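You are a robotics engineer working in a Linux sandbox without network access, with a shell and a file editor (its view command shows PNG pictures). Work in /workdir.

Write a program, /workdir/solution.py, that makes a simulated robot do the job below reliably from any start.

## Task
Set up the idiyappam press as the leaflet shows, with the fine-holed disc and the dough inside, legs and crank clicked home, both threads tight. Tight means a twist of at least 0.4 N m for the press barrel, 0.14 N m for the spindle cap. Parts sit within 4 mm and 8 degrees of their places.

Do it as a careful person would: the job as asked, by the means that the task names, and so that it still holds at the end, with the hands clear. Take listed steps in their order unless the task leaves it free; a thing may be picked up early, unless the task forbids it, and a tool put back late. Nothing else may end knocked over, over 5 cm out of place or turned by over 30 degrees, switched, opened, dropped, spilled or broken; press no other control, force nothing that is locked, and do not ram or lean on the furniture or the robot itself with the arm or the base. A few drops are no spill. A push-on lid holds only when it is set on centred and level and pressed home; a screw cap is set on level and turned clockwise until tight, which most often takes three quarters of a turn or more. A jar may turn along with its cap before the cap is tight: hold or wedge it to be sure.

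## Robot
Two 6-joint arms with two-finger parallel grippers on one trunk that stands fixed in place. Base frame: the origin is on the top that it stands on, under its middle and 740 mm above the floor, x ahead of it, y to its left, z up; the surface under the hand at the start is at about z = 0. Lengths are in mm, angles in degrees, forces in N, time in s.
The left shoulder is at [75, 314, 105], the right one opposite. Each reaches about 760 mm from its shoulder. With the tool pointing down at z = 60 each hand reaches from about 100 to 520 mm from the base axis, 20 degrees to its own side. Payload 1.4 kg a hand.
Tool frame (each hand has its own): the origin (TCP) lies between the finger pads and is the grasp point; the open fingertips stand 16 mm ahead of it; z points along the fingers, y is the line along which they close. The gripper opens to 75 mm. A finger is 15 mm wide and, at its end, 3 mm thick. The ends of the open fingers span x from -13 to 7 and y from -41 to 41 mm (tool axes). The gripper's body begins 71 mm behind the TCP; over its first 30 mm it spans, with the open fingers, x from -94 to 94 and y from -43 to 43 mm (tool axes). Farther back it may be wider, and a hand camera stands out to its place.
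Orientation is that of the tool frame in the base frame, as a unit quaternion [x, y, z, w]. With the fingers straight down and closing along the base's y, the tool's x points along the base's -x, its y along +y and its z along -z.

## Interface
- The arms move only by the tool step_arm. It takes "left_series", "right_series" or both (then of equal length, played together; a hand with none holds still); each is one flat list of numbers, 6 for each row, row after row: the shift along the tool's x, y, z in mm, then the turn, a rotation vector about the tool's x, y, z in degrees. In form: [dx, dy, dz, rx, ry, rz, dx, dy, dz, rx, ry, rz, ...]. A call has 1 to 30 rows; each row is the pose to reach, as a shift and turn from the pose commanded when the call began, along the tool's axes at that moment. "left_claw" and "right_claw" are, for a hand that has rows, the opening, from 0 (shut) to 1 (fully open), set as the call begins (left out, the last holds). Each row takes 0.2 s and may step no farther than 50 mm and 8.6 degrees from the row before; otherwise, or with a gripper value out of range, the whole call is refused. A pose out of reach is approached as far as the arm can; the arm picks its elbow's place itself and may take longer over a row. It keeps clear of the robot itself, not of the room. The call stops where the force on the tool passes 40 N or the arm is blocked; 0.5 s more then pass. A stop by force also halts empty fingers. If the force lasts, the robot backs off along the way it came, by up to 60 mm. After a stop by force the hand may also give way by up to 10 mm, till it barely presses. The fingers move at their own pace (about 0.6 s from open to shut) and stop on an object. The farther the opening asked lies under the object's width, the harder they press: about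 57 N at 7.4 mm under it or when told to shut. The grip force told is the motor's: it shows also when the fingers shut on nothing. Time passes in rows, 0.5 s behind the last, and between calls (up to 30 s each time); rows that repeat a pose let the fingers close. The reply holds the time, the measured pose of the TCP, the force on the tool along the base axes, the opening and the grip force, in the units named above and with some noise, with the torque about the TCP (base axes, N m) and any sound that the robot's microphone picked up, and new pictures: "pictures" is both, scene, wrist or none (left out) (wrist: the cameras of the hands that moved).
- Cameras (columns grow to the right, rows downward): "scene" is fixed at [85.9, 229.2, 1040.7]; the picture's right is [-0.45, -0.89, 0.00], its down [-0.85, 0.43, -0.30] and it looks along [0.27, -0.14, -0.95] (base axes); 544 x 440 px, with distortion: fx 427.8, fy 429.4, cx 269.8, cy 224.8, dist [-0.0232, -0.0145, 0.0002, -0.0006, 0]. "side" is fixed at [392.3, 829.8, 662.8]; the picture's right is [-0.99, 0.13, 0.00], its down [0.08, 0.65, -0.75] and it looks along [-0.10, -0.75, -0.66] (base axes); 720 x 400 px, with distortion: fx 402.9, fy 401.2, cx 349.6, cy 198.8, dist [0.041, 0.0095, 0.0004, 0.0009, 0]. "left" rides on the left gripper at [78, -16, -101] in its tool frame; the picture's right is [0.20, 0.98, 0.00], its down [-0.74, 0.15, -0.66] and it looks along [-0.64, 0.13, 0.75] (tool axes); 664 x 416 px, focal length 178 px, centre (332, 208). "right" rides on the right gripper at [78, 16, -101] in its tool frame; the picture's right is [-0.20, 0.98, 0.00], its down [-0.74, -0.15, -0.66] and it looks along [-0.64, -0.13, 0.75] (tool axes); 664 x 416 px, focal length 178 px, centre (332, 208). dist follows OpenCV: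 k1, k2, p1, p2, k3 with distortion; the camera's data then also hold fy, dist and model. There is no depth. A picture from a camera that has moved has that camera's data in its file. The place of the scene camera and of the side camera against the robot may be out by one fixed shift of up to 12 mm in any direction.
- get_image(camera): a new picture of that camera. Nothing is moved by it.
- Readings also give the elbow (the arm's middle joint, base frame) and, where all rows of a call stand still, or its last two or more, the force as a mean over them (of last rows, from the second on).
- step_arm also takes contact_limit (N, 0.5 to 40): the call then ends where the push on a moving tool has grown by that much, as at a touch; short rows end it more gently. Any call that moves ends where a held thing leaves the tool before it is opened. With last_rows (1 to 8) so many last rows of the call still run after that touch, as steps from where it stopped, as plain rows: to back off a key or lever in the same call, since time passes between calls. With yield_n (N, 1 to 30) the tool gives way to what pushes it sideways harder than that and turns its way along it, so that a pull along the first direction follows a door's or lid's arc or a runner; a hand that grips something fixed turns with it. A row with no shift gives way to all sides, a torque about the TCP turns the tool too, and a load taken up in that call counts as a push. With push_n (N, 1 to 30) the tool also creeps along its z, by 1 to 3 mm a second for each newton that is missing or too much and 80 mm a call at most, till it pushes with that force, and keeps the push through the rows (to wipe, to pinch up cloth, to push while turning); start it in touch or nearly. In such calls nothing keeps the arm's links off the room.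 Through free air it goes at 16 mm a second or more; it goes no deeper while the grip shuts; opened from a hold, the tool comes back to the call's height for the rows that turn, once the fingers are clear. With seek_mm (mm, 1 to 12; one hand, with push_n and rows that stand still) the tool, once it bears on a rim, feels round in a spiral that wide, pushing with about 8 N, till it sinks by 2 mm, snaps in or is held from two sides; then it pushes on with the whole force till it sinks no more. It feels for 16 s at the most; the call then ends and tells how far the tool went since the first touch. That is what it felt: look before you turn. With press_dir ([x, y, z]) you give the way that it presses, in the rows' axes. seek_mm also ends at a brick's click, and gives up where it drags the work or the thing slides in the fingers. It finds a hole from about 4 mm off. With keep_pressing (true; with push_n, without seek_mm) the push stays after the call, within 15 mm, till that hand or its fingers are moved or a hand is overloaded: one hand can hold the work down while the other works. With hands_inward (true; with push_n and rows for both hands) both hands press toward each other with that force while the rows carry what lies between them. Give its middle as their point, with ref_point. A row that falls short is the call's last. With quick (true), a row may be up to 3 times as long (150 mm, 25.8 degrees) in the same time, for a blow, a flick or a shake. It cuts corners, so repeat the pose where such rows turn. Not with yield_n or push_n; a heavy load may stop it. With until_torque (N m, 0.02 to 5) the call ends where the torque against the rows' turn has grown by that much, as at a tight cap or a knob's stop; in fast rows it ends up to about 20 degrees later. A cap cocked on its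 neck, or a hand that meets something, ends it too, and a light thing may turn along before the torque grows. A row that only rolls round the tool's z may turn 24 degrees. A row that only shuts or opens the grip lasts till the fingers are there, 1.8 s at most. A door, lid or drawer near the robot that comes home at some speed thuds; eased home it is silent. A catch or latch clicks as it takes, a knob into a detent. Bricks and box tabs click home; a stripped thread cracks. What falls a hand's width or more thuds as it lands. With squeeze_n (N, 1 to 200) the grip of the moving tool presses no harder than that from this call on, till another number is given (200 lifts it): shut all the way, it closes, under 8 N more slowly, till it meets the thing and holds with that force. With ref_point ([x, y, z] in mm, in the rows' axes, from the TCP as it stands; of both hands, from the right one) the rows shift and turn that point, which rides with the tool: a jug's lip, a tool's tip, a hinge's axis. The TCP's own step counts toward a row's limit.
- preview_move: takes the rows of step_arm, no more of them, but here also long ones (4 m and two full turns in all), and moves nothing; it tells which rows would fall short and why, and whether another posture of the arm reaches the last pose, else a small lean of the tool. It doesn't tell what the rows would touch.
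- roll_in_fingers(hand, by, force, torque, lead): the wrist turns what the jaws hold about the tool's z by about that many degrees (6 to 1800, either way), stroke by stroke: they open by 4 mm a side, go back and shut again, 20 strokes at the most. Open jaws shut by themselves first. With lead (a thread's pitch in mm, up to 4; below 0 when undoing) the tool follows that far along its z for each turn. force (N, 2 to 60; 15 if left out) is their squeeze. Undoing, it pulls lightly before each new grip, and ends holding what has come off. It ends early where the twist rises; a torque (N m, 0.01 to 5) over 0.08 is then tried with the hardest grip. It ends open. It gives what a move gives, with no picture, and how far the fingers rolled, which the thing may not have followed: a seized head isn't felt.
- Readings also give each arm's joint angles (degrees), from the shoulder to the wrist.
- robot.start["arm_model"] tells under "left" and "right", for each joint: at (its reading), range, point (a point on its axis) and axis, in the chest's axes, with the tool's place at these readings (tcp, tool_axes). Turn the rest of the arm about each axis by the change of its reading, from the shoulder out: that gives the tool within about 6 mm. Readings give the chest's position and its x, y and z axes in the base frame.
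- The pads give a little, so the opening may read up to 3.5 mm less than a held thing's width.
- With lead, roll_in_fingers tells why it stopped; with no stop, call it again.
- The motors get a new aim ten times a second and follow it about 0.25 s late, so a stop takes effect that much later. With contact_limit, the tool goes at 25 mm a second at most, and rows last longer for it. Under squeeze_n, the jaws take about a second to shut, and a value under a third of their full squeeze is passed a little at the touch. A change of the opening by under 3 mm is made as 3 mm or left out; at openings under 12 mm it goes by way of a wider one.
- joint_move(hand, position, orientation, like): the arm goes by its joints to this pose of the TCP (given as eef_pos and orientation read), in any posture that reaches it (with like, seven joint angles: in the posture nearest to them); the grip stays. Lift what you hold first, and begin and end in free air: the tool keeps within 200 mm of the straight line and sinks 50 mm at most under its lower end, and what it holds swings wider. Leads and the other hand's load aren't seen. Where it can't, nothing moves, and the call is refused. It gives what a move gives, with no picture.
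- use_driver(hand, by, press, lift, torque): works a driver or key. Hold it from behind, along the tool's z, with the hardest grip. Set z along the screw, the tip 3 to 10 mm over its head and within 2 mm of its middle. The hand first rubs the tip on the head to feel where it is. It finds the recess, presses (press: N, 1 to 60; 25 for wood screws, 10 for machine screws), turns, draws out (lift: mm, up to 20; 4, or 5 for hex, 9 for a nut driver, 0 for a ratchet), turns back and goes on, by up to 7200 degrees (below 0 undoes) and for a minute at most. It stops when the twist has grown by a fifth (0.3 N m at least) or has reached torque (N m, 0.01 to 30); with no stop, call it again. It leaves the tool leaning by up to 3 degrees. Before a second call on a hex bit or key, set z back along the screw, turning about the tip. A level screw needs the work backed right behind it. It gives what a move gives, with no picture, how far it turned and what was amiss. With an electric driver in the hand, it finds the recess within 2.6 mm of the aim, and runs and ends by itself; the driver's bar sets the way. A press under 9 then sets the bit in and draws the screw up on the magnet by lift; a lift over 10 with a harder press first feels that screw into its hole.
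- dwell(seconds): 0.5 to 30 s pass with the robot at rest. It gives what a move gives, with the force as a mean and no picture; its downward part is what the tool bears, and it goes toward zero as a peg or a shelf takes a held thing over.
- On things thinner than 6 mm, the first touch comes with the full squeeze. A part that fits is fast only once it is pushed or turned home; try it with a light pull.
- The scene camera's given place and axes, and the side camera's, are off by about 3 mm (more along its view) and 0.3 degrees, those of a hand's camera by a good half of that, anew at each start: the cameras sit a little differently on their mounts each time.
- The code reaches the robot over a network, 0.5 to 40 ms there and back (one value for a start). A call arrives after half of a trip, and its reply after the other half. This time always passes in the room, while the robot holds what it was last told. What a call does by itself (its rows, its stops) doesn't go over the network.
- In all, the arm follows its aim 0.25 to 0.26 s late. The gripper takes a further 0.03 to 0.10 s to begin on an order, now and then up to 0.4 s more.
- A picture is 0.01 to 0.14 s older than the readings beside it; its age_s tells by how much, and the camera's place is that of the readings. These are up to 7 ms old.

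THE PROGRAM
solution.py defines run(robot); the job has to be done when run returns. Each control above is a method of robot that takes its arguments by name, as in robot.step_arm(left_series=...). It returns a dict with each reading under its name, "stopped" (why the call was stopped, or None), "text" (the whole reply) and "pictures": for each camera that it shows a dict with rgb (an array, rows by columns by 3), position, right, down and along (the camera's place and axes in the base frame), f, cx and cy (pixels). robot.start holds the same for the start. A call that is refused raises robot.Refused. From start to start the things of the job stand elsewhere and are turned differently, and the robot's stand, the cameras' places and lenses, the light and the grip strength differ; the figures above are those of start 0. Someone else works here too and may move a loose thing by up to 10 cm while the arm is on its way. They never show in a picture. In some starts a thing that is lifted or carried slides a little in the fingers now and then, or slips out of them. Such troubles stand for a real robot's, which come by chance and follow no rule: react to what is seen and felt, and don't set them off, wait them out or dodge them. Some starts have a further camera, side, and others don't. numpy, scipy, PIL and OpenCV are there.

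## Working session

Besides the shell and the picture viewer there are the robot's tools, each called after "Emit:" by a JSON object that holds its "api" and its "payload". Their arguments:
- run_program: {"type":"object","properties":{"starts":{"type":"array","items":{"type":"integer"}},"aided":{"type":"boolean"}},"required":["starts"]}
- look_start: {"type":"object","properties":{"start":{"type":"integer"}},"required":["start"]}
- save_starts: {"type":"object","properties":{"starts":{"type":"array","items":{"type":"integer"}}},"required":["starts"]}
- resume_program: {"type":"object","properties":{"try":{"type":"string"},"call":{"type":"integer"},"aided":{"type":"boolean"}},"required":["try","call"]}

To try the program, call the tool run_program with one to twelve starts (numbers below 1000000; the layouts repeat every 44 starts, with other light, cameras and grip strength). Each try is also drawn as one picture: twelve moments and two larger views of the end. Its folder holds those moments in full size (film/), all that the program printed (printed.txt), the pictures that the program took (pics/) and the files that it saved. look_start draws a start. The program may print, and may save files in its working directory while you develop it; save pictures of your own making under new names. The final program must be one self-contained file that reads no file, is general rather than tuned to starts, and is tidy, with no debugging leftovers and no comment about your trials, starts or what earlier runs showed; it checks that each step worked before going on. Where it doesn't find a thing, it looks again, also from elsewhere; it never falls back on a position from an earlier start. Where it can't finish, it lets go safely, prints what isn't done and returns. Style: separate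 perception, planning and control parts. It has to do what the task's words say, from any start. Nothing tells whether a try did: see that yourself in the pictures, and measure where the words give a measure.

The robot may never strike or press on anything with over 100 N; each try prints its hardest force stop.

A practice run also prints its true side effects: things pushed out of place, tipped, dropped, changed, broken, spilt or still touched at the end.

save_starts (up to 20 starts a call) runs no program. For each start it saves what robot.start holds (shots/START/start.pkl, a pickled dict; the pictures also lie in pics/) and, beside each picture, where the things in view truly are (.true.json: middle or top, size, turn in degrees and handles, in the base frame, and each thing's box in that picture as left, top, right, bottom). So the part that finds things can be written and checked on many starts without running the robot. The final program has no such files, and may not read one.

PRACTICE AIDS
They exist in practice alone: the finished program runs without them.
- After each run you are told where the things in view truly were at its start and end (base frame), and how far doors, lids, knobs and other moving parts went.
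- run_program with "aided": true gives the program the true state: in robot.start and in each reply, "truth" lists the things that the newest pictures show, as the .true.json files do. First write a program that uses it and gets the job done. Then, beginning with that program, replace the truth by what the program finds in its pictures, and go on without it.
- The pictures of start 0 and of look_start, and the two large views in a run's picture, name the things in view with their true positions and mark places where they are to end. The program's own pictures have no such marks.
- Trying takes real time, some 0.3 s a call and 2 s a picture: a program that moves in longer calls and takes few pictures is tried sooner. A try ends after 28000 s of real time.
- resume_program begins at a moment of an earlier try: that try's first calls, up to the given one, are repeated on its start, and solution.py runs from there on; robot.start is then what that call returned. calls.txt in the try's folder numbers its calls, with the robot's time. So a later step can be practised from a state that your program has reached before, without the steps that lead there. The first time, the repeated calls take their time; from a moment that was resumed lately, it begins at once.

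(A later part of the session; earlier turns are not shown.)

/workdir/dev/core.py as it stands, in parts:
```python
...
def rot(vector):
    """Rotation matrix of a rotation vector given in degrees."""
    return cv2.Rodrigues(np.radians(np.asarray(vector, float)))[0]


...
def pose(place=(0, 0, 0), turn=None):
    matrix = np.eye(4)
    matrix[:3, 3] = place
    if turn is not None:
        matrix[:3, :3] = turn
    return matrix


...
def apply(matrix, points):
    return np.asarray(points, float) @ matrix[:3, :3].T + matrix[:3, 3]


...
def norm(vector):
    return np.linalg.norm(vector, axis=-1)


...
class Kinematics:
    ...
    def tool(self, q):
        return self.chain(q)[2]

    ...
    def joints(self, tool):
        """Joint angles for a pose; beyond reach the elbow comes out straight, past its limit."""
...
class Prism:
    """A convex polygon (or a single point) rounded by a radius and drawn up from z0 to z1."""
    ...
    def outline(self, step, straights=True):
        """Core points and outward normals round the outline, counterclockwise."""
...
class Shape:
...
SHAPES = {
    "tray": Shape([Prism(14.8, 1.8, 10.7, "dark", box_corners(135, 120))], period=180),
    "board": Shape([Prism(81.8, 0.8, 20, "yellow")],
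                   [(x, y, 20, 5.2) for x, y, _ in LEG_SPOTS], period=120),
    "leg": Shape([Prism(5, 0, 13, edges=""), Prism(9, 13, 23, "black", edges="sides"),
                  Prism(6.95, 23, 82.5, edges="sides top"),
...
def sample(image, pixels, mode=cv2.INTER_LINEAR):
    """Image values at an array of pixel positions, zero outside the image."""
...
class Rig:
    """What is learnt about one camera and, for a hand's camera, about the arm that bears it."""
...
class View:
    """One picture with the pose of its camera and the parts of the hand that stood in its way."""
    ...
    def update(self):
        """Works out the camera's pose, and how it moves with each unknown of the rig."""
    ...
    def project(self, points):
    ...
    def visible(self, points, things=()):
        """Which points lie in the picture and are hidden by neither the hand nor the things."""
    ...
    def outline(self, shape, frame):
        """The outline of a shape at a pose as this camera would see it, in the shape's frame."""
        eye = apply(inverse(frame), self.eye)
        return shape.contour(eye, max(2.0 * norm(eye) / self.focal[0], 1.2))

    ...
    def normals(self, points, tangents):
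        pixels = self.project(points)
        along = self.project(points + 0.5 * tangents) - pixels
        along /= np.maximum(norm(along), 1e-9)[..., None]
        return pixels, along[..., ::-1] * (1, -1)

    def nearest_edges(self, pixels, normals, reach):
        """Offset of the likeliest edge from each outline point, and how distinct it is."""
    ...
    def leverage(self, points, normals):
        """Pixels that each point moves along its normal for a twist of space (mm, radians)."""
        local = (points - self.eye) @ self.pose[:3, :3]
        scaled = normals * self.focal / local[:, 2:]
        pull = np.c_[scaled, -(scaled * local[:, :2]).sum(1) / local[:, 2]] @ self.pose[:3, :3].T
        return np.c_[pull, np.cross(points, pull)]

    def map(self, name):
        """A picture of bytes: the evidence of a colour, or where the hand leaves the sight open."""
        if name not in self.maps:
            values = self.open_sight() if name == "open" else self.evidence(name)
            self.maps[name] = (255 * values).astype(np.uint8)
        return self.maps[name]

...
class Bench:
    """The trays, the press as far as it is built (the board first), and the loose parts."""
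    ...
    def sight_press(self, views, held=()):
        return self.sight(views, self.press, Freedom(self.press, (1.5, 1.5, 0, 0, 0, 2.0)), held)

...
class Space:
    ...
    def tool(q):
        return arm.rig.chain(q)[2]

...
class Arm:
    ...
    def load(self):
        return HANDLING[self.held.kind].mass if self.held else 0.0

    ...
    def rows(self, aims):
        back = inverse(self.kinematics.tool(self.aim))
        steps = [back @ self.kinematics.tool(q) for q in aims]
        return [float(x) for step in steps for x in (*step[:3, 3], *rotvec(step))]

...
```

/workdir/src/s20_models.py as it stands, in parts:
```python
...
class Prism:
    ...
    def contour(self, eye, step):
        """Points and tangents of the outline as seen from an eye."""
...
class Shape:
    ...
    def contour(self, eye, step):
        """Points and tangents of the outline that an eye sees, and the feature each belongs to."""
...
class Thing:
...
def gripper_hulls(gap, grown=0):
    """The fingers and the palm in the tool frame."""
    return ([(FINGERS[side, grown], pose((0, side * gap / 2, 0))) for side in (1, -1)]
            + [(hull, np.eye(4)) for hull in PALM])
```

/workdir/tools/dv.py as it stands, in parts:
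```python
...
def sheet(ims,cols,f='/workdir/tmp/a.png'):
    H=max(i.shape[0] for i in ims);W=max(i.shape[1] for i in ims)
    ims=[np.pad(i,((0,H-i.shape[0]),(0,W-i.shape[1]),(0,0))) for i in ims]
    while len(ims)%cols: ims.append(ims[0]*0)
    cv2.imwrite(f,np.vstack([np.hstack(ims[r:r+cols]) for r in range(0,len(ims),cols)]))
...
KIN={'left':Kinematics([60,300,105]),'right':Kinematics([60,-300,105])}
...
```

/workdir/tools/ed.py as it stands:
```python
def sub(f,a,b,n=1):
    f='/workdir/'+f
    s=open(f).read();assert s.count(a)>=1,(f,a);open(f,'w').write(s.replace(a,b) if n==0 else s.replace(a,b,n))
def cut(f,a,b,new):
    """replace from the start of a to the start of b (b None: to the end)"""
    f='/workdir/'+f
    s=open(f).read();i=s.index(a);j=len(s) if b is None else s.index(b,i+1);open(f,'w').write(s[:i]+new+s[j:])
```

```bash
cd /workdir; cat > tools/rec.py <<'E'
import pickle
def rec(d):
    out={};f=open(f'/workdir/runs/{d}/rec.pkl','rb')
    while True:
        try: n,name,kw,r=pickle.load(f);out[n]=(name,kw,r)
        except EOFError: return out
E
python - <<'E'
import sys;sys.path.insert(0,'tools')
from dv import *
from rec import rec
R=rec('021_start0')
name,kw,r=R[216];p=R[214][2];K=KIN['left']
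T=pose(p['left_eef_pos'],Rotation.from_quat(p['left_orientation']).as_matrix())
for i,row in enumerate(np.array(kw['left_series']).reshape(-1,6)):
    G=T@pose(row[:3],rot(row[3:]));print(i+1,K.joints(G),G[:3,3])
print(r['left_joint angles'],r['left_eef_pos'])
S=pickle.load(open('shots/0/start.pkl','rb'));print([j['range'] for j in S['arm_model']['left']['joints']] if 'joints' in S['arm_model']['left'] else S['arm_model']['left'])
E
for s in 1 2 3; do echo == $s; grep -n -B14 SETBACK runs/021_start$s/out.txt | cut -c1-170; done
```

```text
1 [-28.93  17.71 -15.08  73.97   1.48   2.24] [374.44 123.24 161.26]
2 [-22.3   15.95 -14.24  74.89   1.42   2.01] [384.82 164.01 167.53]
3 [-15.66  14.21 -13.4   75.81   1.36   1.79] [390.   204.82 173.52]
4 [ -9.02  12.47 -12.56  76.73   1.29   1.57] [390.09 245.02 179.22]
5 [ -2.37  10.73 -11.72  77.65   1.23   1.35] [385.34 283.98 184.64]
6 [  4.27   9.01 -10.88  78.57   1.16   1.13] [376.04 321.11 189.77]
7 [ 10.92   7.29 -10.05  79.49   1.09   0.92] [362.54 355.88 194.63]
8 [17.57  5.57 -9.22 80.41  1.01  0.71] [345.29 387.83 199.22]
9 [24.22  3.87 -8.39 81.34  0.93  0.5 ] [324.76 416.56 203.54]
10 [30.87  2.16 -7.56 82.26  0.84  0.29] [301.47 441.74 207.59]
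11 [37.51  0.46 -6.73 83.18  0.75  0.08] [275.97 463.15 211.37]
12 [44.16 -1.23 -5.9  84.11  0.64 -0.13] [248.82 480.59 214.9 ]
13 [50.8  -2.93 -5.08 85.03  0.54 -0.34] [220.6  494.01 218.17]
14 [57.43 -4.62 -4.26 85.95  0.42 -0.56] [191.87 503.39 221.19]
15 [64.06 -6.31 -3.43 86.88  0.29 -0.78] [163.19 508.8  223.96]
16 [70.68 -8.01 -2.61 87.8   0.16 -1.  ] [135.08 510.4  226.48]
17 [77.29 -9.7  -1.79 88.73  0.02 -1.24] [108.02 508.4  228.76]
18 [77.29 -9.7  -1.79 88.73  0.02 -1.24] [108.02 508.4  228.76]
19 [77.29 -9.7  -1.79 88.73  0.02 -1.24] [108.02 508.4  228.76]
[-70.0, -7.9, 0.0, 86.9, 87.2, 90.6, 1.7] [137.2, 513.4, 228.2]
{'at': [-42.84, 5.33, 0.0, 101.5, 72.8, 90.36, -42.42], 'range': [[-148.0, 173.0], [-88.0, 118.0], [0.0, 0.0], [2.0, 175.0], [-88.0, 88.0], [2.0, 178.0], [-118.0, 118.0]], 'point': [[60.0, 300.0, -40.9], [74.7, 313.6, 0.0], [74.7, 313.6, 0.0], [92.7, 330.3, 262.9], [277.3, 501.5, 249.4], [306.6, 528.7, 175.6], [277.7, 502.2, 140.1]], 'axis': [[0.0, 0.0, -1.0], [-0.68, 0.7332, 0.0], [0.0, 0.0, 0.0], [-0.68, 0.7332, 0.0], [-0.68, 0.7332, 0.0], [0.7332, 0.68, 0.0065], [-0.0005, -0.009, 1.0]], 'slides': [False, False, False, False, False, False, False], 'tcp': [233.8, 503.1, 9.1], 'tool_axes': [[-1.0, -0.0074, -0.0005], [-0.0074, 0.9999, 0.009], [0.0005, 0.009, -1.0]]}
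== 1
73-  74  press 0.0 hd -21.23 lag -0.1 miss [-0.6 -0.5  2.4] z 7.55 F [-7.9  2.9 -2.9] M 0.0 gap 12.9
74-  75  fingers 36 -> 36.0
75-  77  sight_press 0.64 board@[363.1 161.9  -0. ] err[-1.9  0.9 -0. ] yaw-0.0 tilt 0.0/0 | board@[363.1 161.9  -0. ] err[-1.9  0.9 -0. ] yaw-0.0 tilt 0.0/0 trim [-0.9  
76-  77  sight_fitted 0.37 leg@[424.9 156.4   5.8] err[-2.1  0.4 -1.2] yaw0.0 tilt 1.1/0 off [ 0.1 -0.1 -1.2]
77-  77  === STEP 1 set in the leg clock 154.8 cpu 46.11
78-  78  travel left [445.9 500.7 120. ] 12 7 gap 40.2
79-  79  sight_part 0.43 leg@[445.3 500.7   7. ] err[-2.7  1.7  0. ] yaw-0.0 tilt 0.0/0 trim [-0.8  0.1  0.3 -0.5 -0.9 -0.6]
80-  80  approach z 97.05 miss [ 0.7 -0.  -3.9] [-0.3  0.3  0.4] F [6.3 2.7 1.8] gap 40.2
81-  81  approach z 85.05 miss [ 0.1 -0.1 -0.6] [-0.2  0.2  0.3] F [6.6 3.  1.7] gap 40.2
82-  82  sight_part 0.5 leg@[445.4 500.7   7. ] err[-2.6  1.7 -0. ] yaw-0.0 tilt 0.0/0 trim [-0.1  0.6  0.3 -1.2  0.  -0.3]
83-  83  approach z 79.0 miss [-0.4  0.4 -0.2] [-0.4  0.1  0.4] F [8.6 3.7 1.8] gap 40.2
84-  84  approach z 75.0 miss [ 0.2  0.  -0.7] [-0.  -0.5  0.3] F [5.  3.3 2.1] gap 40.2
85-  85  fingers 0 -> 12.9
86-  86  > ['stopped in row 5 (left hand): the held thing left the tool; the commanded pose is now the measured one']
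87:  86  !!! SETBACK stopped in row 5 (left hand): the held thing left the tool; the commanded pose is now the measured one
== 2
109- 106  travel left [429.5 453.5 120. ] 23 10 gap 40.0
110- 107  sight_part 0.36 leg@[428.9 453.6   7. ] err[-12.1   2.6  -0. ] yaw-0.0 tilt 0.0/0 trim [ 0.8 -0.5  0.3 -1.2  0.3 -0.7]
111- 108  approach z 96.98 miss [-0.6 -1.7 -0.4] [-0.2  0.1 -0.2] F [4.1 0.6 1.6] gap 40.0
112- 109  approach z 84.98 miss [-0.2  0.4  0.5] [0.  0.  0.2] F [3.4 1.2 0.8] gap 40.0
113- 110  sight_part 0.44 leg@[428.8 453.5   7. ] err[-12.2   2.5  -0. ] yaw-0.0 tilt 0.0/0 trim [-0.1 -0.3 -0.4 -1.4  0.9  0.4]
114- 111  approach z 78.96 miss [0.5 0.3 0.3] [ 0.  -0.1 -0. ] F [4.7 1.4 1.7] gap 40.0
115- 112  approach z 74.96 miss [ 0.2  0.1 -0.6] [-0.  0. -0.] F [3.7 1.8 1.7] gap 40.0
116- 113  fingers 0 -> 12.9
117- 115  travel left [283.8 119.5 102.5] -39 10 gap 12.9
118- 116  sight_held 0.34 leg@[281.4 118.3  40.8] err[-12.6   0.3   1.8] yaw-0.0 tilt 0.3/0 moved [-0.6 -0.   1.5] [ 0.2  0.4 -0. ]
119- 116  sight_press 0.67 board@[319.1 169.4  -0. ] err[-11.9   1.4  -0. ] yaw0.8 tilt 0.0/0 | leg@[293.4 225.6   7. ] err[-11.6   0.6  -0. ] yaw0.0 tilt 0.0/0 trim [-0.
120- 117  approach z 30.0 miss [-1.3  1.3 -1. ] [0.2 0.2 0.3] F [ 1.5 -0.8  0.3] gap 12.9
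121- 118  approach z 27.0 miss [ 0.4 -0.5  1.6] [-0.  -0.1  0.3] F [ 0.8 -1.4  1.7] gap 12.9
122- 119  sight_held 0.29 leg@[283.2 118.6  31.9] err[-11.8   1.6   4.9] yaw-0.0 tilt 0.6/1 moved [-0.6  0.4  3.4] [ 0.   0.7 -0. ]
123: 119  !!! SETBACK the leg does not show in the fingers
== 3
175- 166  approach z 23.5 miss [-0.4  0.4 -0.6] [0.1 0.4 0.2] F [-2.2  3.1 -0.8] gap 12.9
176- 167  approach z 18.0 miss [ 1.  -1.   1.5] [-0.3  0.1  0.3] F [ 3.3 -6.   2.6] gap 12.9
177- 168  approach z 12.5 miss [ 0.7 -0.8  7.4] [-1.  -0.3  0.2] F [ 3.7 -4.8  4. ] gap 12.9
178- 170  sight_held 0.35 leg@[315.5 -89.1  34.6] err[ 3.5  1.9 -1.4] yaw0.0 tilt 1.9/3 moved [ 0.4 -0.4 -2. ] [-0.1 -0.4  0. ]
179- 170  sight_press 0.67 board@[346.1 -36.4  -0. ] err[ 3.1  3.6 -0. ] yaw0.9 tilt 0.0/0 | leg@[316.9  18.1   7. ] err[ 2.9  3.1 -0. ] yaw0.0 tilt 0.0/0 trim [-0.3  0.6
180- 171  approach z 30.0 miss [0.2 1.6 1.9] [-0.2 -0.1  0.2] F [-4.1  7.  -3.3] gap 12.9
181- 172  approach z 27.0 miss [-0.   0.7 -3.8] [0.3 0.3 0.1] F [-2.1  2.7 -1.1] gap 12.9
182- 173  sight_held 0.37 leg@[314.2 -90.4  23.3] err[ 2.2  3.6 -2.7] yaw0.0 tilt 0.2/1 moved [ 0.2 -0.2  0.1] [-0.  -0.2  0. ]
183- 173  sight_press 0.65 board@[345.6 -36.7  -0. ] err[ 2.6  3.3 -0. ] yaw0.9 tilt 0.0/0 | leg@[316.4  17.7   7. ] err[ 2.4  2.7 -0. ] yaw-0.0 tilt 0.0/0 trim [-0.7  0.
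184- 174  approach z 25.0 miss [-0.9  0.1 -2.3] [ 0.3 -0.  -0. ] F [ 0.5  0.3 -1.8] gap 12.9
185- 175  approach z 23.5 miss [ 2.9 -4.8  6.1] [-0.9 -0.8 -0. ] F [ 3.4 -6.6  1.9] gap 12.9
186- 176  approach z 18.0 miss [ 0.3  0.3 -0.8] [ 0.1 -0.1  0.2] F [ 0.8 -1.7 -2. ] gap 12.9
187- 177  approach z 12.5 miss [0.2 0.4 4.9] [-0.1 -0.3  0.1] F [ 4.8 -5.9  3.6] gap 12.9
188- 178  approach z 7.0 miss [-0.2  0.1 10.6] [-0.6 -0.6  0.1] F [ 4.4 -3.2  4.7] gap 12.9
189: 179  !!! SETBACK the leg does not go in
```

```bash
cd /workdir; cat >> tools/dv.py <<'E'
def loadview(d,n):
    """rebuild a hand's view of a run, with the things as they were believed before the fit"""
    s=pickle.load(open(f'/workdir/runs/{d}/views/{n}.pkl','rb'))
    f=glob.glob(f"/workdir/runs/{d}/pics/*{n}_{s['arm']}.png");f=[x for x in f if int(x.split('/')[-1].split('_')[0])==n][0]
    pic=dict(rgb=cv2.imread(f)[:,:,::-1],f=s['f'][0],fy=s['f'][1],cx=s['c'][0]+.5,cy=s['c'][1]+.5,dist=s['dist'])
    rig=Rig(s['mount'],KIN[s['arm']]);rig.errors[:]=s['errors'];rig.table_tints=s['tints']
    v=View(pic,rig,s['links'],gripper_hulls(s['gap'],2));v.jitter=s['trim'].copy();v.update()
    T=[Thing(k,p.copy()) for k,p in s['things']];B=Bench.__new__(Bench)
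    B.trays=[t for t in T if t.kind=='tray'];B.press=[t for t,p in zip(T,s['press']) if p];B.loose=[t for t in T if t not in B.trays+B.press];B.spares=[]
    v.bench=B;v.held=None;v.truth=s['truth'];v.gap=s['gap'];v.n=n
    if s['held']: v.held=T[s['held'][0]];v.grip=s['held'][1].copy();v.held.pose=v.tool@v.grip
    return v
def crop(v,X,half=70,s=4,things=(),others=(),gamma=.7):
    c=v.project(np.array(X,float)).round().astype(int);g=(np.arange(2*half*s)+.5)/s-half-.5
    px=np.stack(np.meshgrid(g+c[0],g+c[1]),-1)
    im=np.ascontiguousarray((255*(sample(v.image,px,cv2.INTER_CUBIC)[:,:,::-1].clip(0,255)/255)**gamma).astype(np.uint8))
    for th in things:
        p,_=v.contour(th,[*things,*others],2000)
        for a in (v.project(apply(th.pose,p))-c+half+.5)*s-.5: cv2.circle(im,(int(round(a[0])),int(round(a[1]))),1,(255,0,255),-1)
    return im
E
sed -n '/STEP 2/,$p' runs/021_start3/out.txt | grep -v approach | cut -c1-190 | head -24
python - <<'E'
import sys;sys.path.insert(0,'tools')
from dv import *
ims=[]
for d,n in (('021_start2',116),('021_start2',119),('021_start3',173)):
    v=loadview(d,n);X=apply(v.held.pose,(0,0,50))
    ims+=[crop(v,X,60,4),crop(v,X,60,4,[v.held,v.bench.board])]
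sheet(ims[::2]+ims[1::2],3)
E
```

```text
 114  === STEP 2 set in the leg clock 194.8 cpu 49.15
 115  travel left [463.6 333.4 120. ] 5 13 gap 39.9
 116  sight_part 0.43 leg@[463. 333.   7.] err[ 1.  4. -0.] yaw-0.0 tilt 0.0/0 trim [-2.  -0.6 -0.5 -0.5 -0.  -0.4]
 119  sight_part 0.48 leg@[463.4 333.2   6.8] err[ 1.4  4.2 -0.2] yaw-0.0 tilt 0.0/0 trim [-1.   0.  -0.8 -1.4  0.1  0.1]
 122  fingers 0 -> 12.9
 124  travel left [314.4 -89.6 102.9] -57 13 gap 12.9
 125  sight_held 0.37 leg@[316.1 -92.   44.9] err[ 4.1  3.  -0.1] yaw-0.0 tilt 1.7/2 moved [ 0.1 -0.5  0.2] [ 0.1 -0.3 -0. ]
 125  sight_press 0.65 board@[346.3 -36.2  -0. ] err[ 3.3  3.8 -0. ] yaw0.8 tilt 0.0/0 | leg@[317.2  18.3   7. ] err[ 3.2  3.3 -0. ] yaw0.0 tilt 0.0/0 trim [-0.  -0.1 -0.6  0.6  0.9  2.3]
 128  sight_held 0.37 leg@[313.8 -88.5  24.9] err[ 2.8  4.5 -0.1] yaw-0.0 tilt 0.7/0 moved [-0.2  0.3 -0.1] [-0.   0.3  0. ]
 128  sight_press 0.6 board@[346.3 -36.1  -0. ] err[ 3.3  3.9 -0. ] yaw0.8 tilt 0.0/0 | leg@[317.2  18.4   7. ] err[ 3.2  3.4 -0. ] yaw0.0 tilt 0.0/0 trim [-0.3  0.1 -1.   0.4  1.   2.8]
 134  sight_held 0.39 leg@[315.4 -89.8  40.1] err[4.4 3.2 0.1] yaw-0.0 tilt 1.2/2 moved [-0.1  0.3 -0.1] [-0.1  0.4  0. ]
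 134  sight_press 0.66 board@[346.4 -36.1  -0. ] err[ 3.4  3.9 -0. ] yaw0.8 tilt 0.0/0 | leg@[317.3  18.4   7. ] err[ 3.3  3.4 -0. ] yaw0.0 tilt 0.0/0 trim [-0.2  0.1 -0.7  0.5  2.   2.2]
 137  sight_held 0.39 leg@[313.9 -89.5  25.6] err[1.9 3.5 0.6] yaw-0.0 tilt 0.4/1 moved [-0.1  0.2  0. ] [ 0.   0.2 -0. ]
 137  sight_press 0.64 board@[345.7 -36.6  -0. ] err[ 2.7  3.4 -0. ] yaw0.9 tilt 0.0/0 | leg@[316.5  17.9   7. ] err[ 2.5  2.9 -0. ] yaw-0.0 tilt 0.0/0 trim [-1.1  0.5 -1.1  0.5 -1.1 -0.7]
 143  sight_held 0.37 leg@[312.2 -88.3  35.1] err[1.2 2.7 0.1] yaw-0.0 tilt 0.2/2 moved [-0.4  0.5 -0.1] [-0.1  0.6  0. ]
 143  sight_press 0.66 board@[345.3 -36.9  -0. ] err[ 2.3  3.1 -0. ] yaw1.0 tilt 0.0/0 | leg@[316.   17.5   7. ] err[ 2.   2.5 -0. ] yaw0.0 tilt 0.0/0 trim [-1.   0.2 -0.4 -0.5 -1.9 -1.8]
 146  sight_held 0.41 leg@[315.1 -89.1  26. ] err[3.1 3.9 0. ] yaw-0.0 tilt 0.1/1 moved [ 0.2 -0.1 -0. ] [-0.1 -0.1  0. ]
 146  sight_press 0.62 board@[346.1 -36.3  -0. ] err[ 3.1  3.7 -0. ] yaw0.9 tilt 0.0/0 | leg@[316.9  18.1   7. ] err[ 2.9  3.1 -0. ] yaw0.0 tilt 0.0/0 trim [-0.1  0.1 -1.   0.1  1.1  1.4]
 152  sight_held 0.34 leg@[315.1 -88.7  38.4] err[2.1 2.3 0.4] yaw-0.0 tilt 0.6/2 moved [ 0.   0.1 -0. ] [-0.1  0.1  0. ]
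 152  sight_press 0.68 board@[345.6 -36.8  -0. ] err[ 2.6  3.2 -0. ] yaw0.9 tilt 0.0/0 | leg@[316.4  17.7   7. ] err[ 2.4  2.7 -0. ] yaw-0.0 tilt 0.0/0 trim [-0.3 -0.1 -0.5  0.3 -0.2 -1. ]
 155  sight_held 0.36 leg@[311.8 -91.1  26.7] err[ 1.8  3.9 -0.3] yaw-0.0 tilt 0.3/1 moved [-0.  0. -0.] [ 0.   0.1 -0. ]
 155  sight_press 0.65 board@[345.7 -36.6  -0. ] err[ 2.7  3.4 -0. ] yaw0.9 tilt 0.0/0 | leg@[316.5  17.8   7. ] err[ 2.5  2.8 -0. ] yaw-0.0 tilt 0.0/0 trim [-0.5  0.3 -0.8  0.2 -0.7 -0.3]
 161  sight_held 0.37 leg@[311.4 -88.6  36.8] err[ 3.4  3.4 -0.2] yaw-0.0 tilt 0.8/2 moved [-0.2  0.2 -0. ] [ 0.   0.2 -0. ]
 161  sight_press 0.67 board@[346.1 -36.4  -0. ] err[ 3.1  3.6 -0. ] yaw0.9 tilt 0.0/0 | leg@[316.9  18.1   7. ] err[ 2.9  3.1 -0. ] yaw0.0 tilt 0.0/0 trim [ 0.2  0.1 -0.6  0.3  1.6  1.4]Traceback (most recent call last):
  File "<stdin>", line 5, in <module>
  File "/workdir/tools/dv.py", line 64, in loadview
    f=glob.glob(f"/workdir/runs/{d}/pics/*{n}_{s['arm']}.png");f=[x for x in f if int(x.split('/')[-1].split('_')[0])==n][0]
                                                                 ~~~~~~~~~~~~~~~~~~~~~~~~~~~~~~~~~~~~~~~~~~~~~~~~~~~~~~~~^^^
IndexError: list index out of range
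```

View /workdir/tmp/a.png

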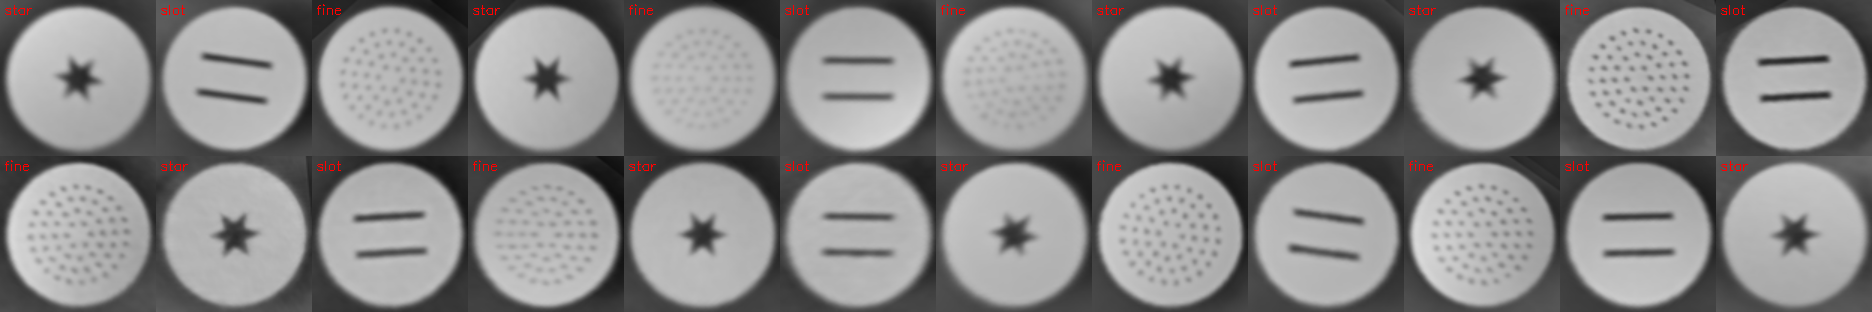

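```bash
cd /workdir; ls runs/021_start2/pics | tail -12 | tr '\n' ' '; ls runs/021_start2/views | sort -n | tail -6 | tr '\n' ' '; ls runs/021_start2/pics | head -8| tr '\n' ' '; tail -5 runs/021_start2/calls.txt;  sed -n '/STEP 2/,$p' runs/021_start3/out.txt | grep approach | cut -c1-120 | sed -n 5,30p
```

```text
109_left.json 109_left.png 125_left.json 125_left.png 128_left.json 128_left.png 131_left.json 131_left.png 138_left.json 138_left.png 141_left.json 141_left.png 90.pkl 105.pkl 107.pkl 110.pkl 116.pkl 119.pkl 000_left.json 000_left.png 000_right.json 000_right.png 000_scene.json 000_scene.png 000_side.json 000_side.png 115 199.8 s step_arm
116 199.8 s get_image
117 201.1 s step_arm
118 202.0 s step_arm
119 202.0 s get_image
 126  approach z 30.0 miss [-0.4  0.6  1.8] [-0.2  0.4  0.1] F [ 0.   0.3 -0.3] gap 12.9
 127  approach z 27.0 miss [-0.1  0.4 -2. ] [-0.   0.5  0.1] F [ 3.4 -4.3  1. ] gap 12.9
 129  approach z 25.0 miss [-0.3 -0.9 -1.1] [ 0.   0.5 -0. ] F [ 4.1 -6.1  1.6] gap 12.9
 130  approach z 23.5 miss [-0.5 -0.4 -1.8] [-0.2  0.2 -0. ] F [ 2.  -3.7 -0.6] gap 12.9
 131  approach z 18.0 miss [ 0.1 -1.4  2. ] [-0.4  0.1 -0. ] F [ 3.6 -7.5  2.5] gap 12.9
 132  approach z 12.5 miss [-0.1 -1.2  7.5] [-0.9 -0.3 -0.1] F [ 2.7 -6.3  3.4] gap 12.9
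 135  approach z 30.0 miss [-2.2 -1.6  2.8] [-0.4  0.1 -0.2] F [-1.2  3.  -0.7] gap 12.9
 136  approach z 27.0 miss [-0.3 -0.6 -1.4] [-0.2  0.3 -0. ] F [ 0.4 -1.   1.2] gap 12.9
 138  approach z 25.0 miss [0.1 0.4 0.3] [0.2 0.2 0.3] F [-0.1 -0.3 -1.5] gap 12.9
 139  approach z 23.5 miss [ 0.5 -0.5 -1.3] [-0.1  0.1  0.2] F [ 2.8 -3.3  0.6] gap 12.9
 140  approach z 18.0 miss [ 0.2 -0.5  1.7] [-0.2  0.1  0.2] F [ 3.9 -6.4  3. ] gap 12.9
 141  approach z 12.5 miss [ 0.  -0.5  6.9] [-0.5 -0.2  0.2] F [ 4.7 -4.9  3. ] gap 12.9
 144  approach z 30.0 miss [-2.5  3.8  2.4] [0.6 0.3 0.4] F [-1.8  2.4 -1.7] gap 12.9
 145  approach z 27.0 miss [ 0.  1. -1.] [0.2 0.1 0.5] F [ 3.1 -4.4  0.6] gap 12.9
 147  approach z 25.0 miss [ 1.1 -0.8 -0.1] [-0.3  0.1  0.3] F [-5.8  7.6 -3.4] gap 12.9
 148  approach z 23.5 miss [-0.2  1.7 -3.2] [0.6 0.5 0.3] F [-2.2  2.7 -0.4] gap 12.9
 149  approach z 18.0 miss [-0.5  1.   1.8] [-0.1  0.2  0.3] F [-0.1  1.6 -2.5] gap 12.9
 150  approach z 12.5 miss [-0.5  0.7  7.2] [-0.2  0.1  0.3] F [ 3.9 -5.4  4.5] gap 12.9
 153  approach z 30.0 miss [ 1.   1.4 -1.3] [ 0.1 -0.   0.2] F [-1.1  4.2 -0.6] gap 12.9
 154  approach z 27.0 miss [-0.2 -1.2 -0.3] [0.1 0.2 0. ] F [-4.9  7.7 -4.5] gap 12.9
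 156  approach z 25.0 miss [ 0.4 -1.  -0.6] [ 0.3  0.1 -0.1] F [ 2.3 -5.1  1.1] gap 12.9
 157  approach z 23.5 miss [-0.3  0.1 -0.5] [ 0.  0. -0.] F [  7.5 -12.    3. ] gap 12.9
 158  approach z 18.0 miss [-0.5  0.3  1.5] [-0.1 -0.  -0.1] F [ 3.  -5.6  1.4] gap 12.9
 159  approach z 12.5 miss [-0.7  0.1  6.9] [-0.5 -0.3 -0. ] F [ 3.6 -5.3  3.8] gap 12.9
 162  approach z 30.0 miss [-2.   1.   3.9] [-0.1  0.   0.1] F [-3.   4.4 -2.4] gap 12.9
 163  approach z 27.0 miss [ 0.1 -0.   1.8] [-0.2 -0.   0.3] F [-0.5 -1.1  1.2] gap 12.9
```

```bash
cd /workdir; python - <<'E'
import sys;sys.path.insert(0,'tools')
from ed import *
sub('tools/dv.py','''    f=glob.glob(f"/workdir/runs/{d}/pics/*{n}_{s['arm']}.png");f=[x for x in f if int(x.split('/')[-1].split('_')[0])==n][0]
''','''    num=lambda x:int(x.split('/')[-1].split('_')[0].split('.')[0])
    P=sorted([x for h in('left','right') for x in glob.glob(f"/workdir/runs/{d}/pics/*_{h}.png")],key=num);N=sorted(map(num,glob.glob(f'/workdir/runs/{d}/views/*')))
    f=P[N.index(n)-len(N)]
''')
E
python - <<'E'
import sys;sys.path.insert(0,'tools')
from dv import *
ims=[]
for d,n in (('021_start2',116),('021_start2',119),('021_start3',173)):
    v=loadview(d,n);X=apply(v.held.pose,(0,0,50))
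    ims+=[crop(v,X,60,4),crop(v,X,60,4,[v.held,v.bench.board])]
sheet(ims[::2]+ims[1::2],3)
E
```

```text
(no output)
```

View /workdir/tmp/a.png

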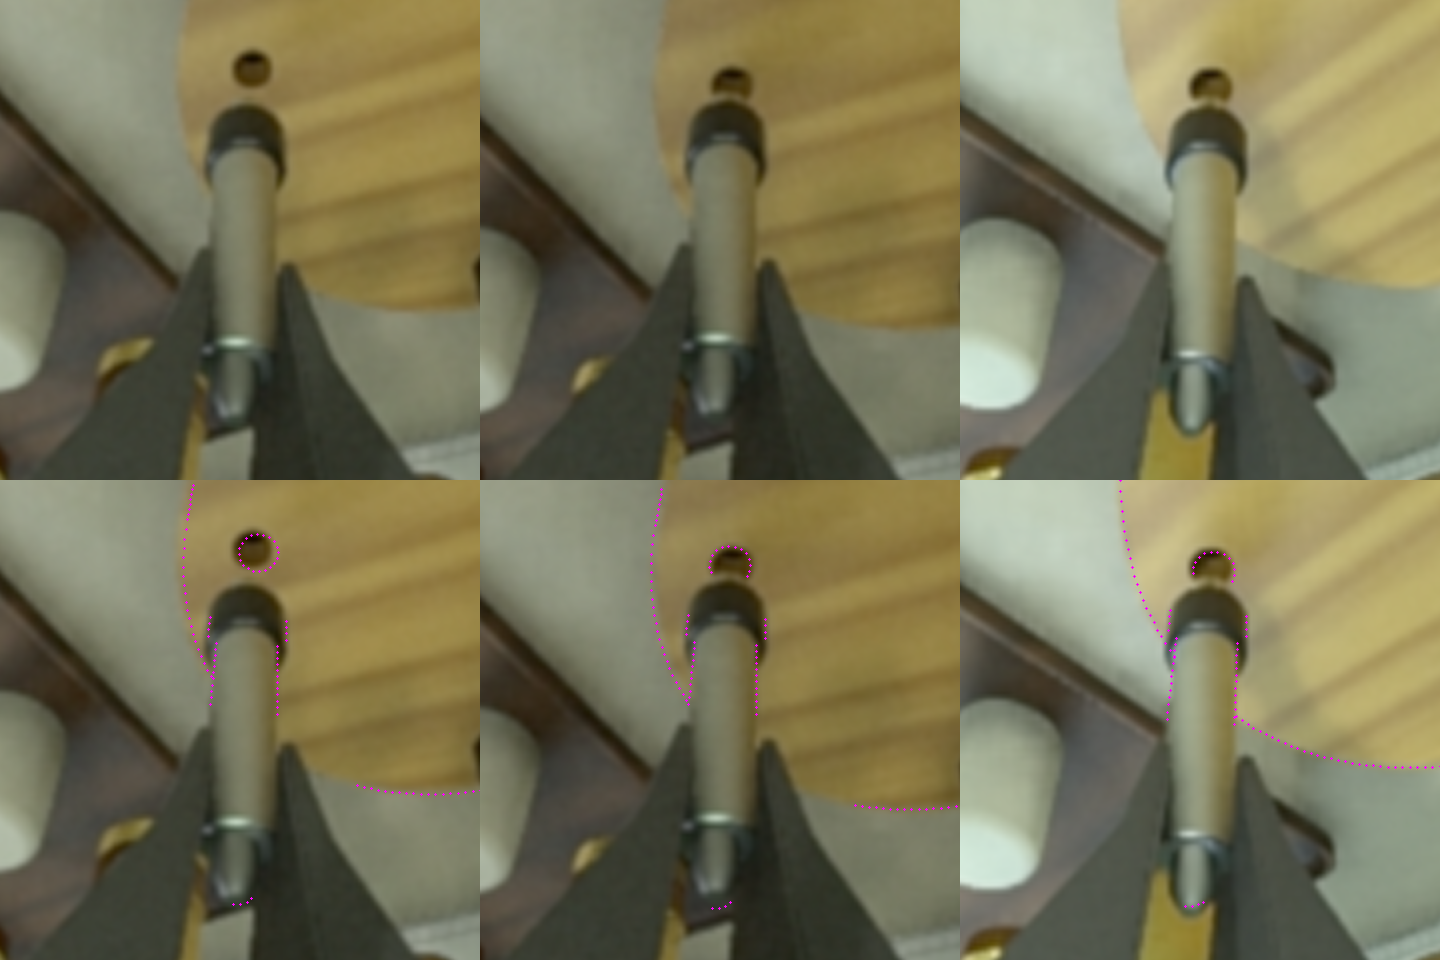

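```bash
cd /workdir; cat > tmp/leg.py <<'E'
import sys;sys.path.insert(0,'tools')
from dv import *
import core
def model(z0=13,z1=23,r=9,rf=9,rs=6.95):
    return Shape([Prism(5, 0, z0, edges=""), Prism(r, z0, z1, "black", foot_radius=rf,edges="sides foot"),
                  Prism(rs, z1, 82.5, edges="sides top foot"), Prism(3, 82.5, 93, foot_radius=4.8, edges="top")])
# legs standing in the board or rack, poses from several views
SHAPES['leg']=model();ims=[];rows=[]
import re
for d in ('021_start0','021_start2','021_start3'):
    for f in sorted(glob.glob(f'runs/{d}/views/*'),key=lambda x:int(x.split('/')[-1][:-4]))[20:]:
        v=loadview(d,int(f.split('/')[-1][:-4]));B=v.bench
        if len(B.press)>4: break
        B.sight_press([v],[v.held] if v.held else [])
        for t in [t for t in B.things if t.kind=='leg' and t is not v.held and norm(t.place-v.eye)<260 and t in B.press]:
            p,tg,src=v.outline(t.shape,t.pose);w=apply(t.pose,p);ok=v.visible(w,set(B.things)-{t})
            px,nr=v.normals(w,tg@t.pose[:3,:3].T);off,cl=v.nearest_edges(px,nr,2.5);lev=v.leverage(w,nr)[:,:3]
            rad=np.c_[p[:,:2],0*p[:,0]];rad/=norm(rad)[:,None];rad=rad@t.pose[:3,:3].T
            for name,m in (('collar foot',(src==1)&(abs(p[:,2]-13)<.01)),('junction',(src==2)&(abs(p[:,2]-23)<.01)),('shaft top',(src==2)&(abs(p[:,2]-82.5)<.01)),('tip',src==3)):
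                m=m&ok&(cl>.3)
                for i in np.flatnonzero(m): rows.append((name,lev[i,2],lev[i]@rad[i],off[i],cl[i]))
            if len(ims)<8 and ok.mean()>.8 and len(rows)%2: ims.append(crop(v,apply(t.pose,(0,0,45)),55,4,[t]))
for name in ('collar foot','junction','shaft top','tip'):
    A=np.array([r[1:] for r in rows if r[0]==name]);w=A[:,3].copy()
    for _ in range(5):
        x=np.linalg.lstsq(A[:,:2]*w[:,None],A[:,2]*w,rcond=None)[0];e=A[:,2]-A[:,:2]@x;w=A[:,3]/(1+(e/.6)**2)
    print(name,len(A),'dz,dr',x,'resid',np.median(abs(e)).round(2),'clear',A[:,3].mean().round(2))
sheet(ims,4)
E
python tmp/leg.py
```

```text
collar foot 395 dz,dr [0.45 0.18] resid 0.09 clear 0.98
junction 296 dz,dr [0.57 0.05] resid 0.54 clear 0.94
shaft top 232 dz,dr [ 0.32 -0.02] resid 0.22 clear 0.87
tip 239 dz,dr [ 0.91 -0.65] resid 0.36 clear 0.84
```

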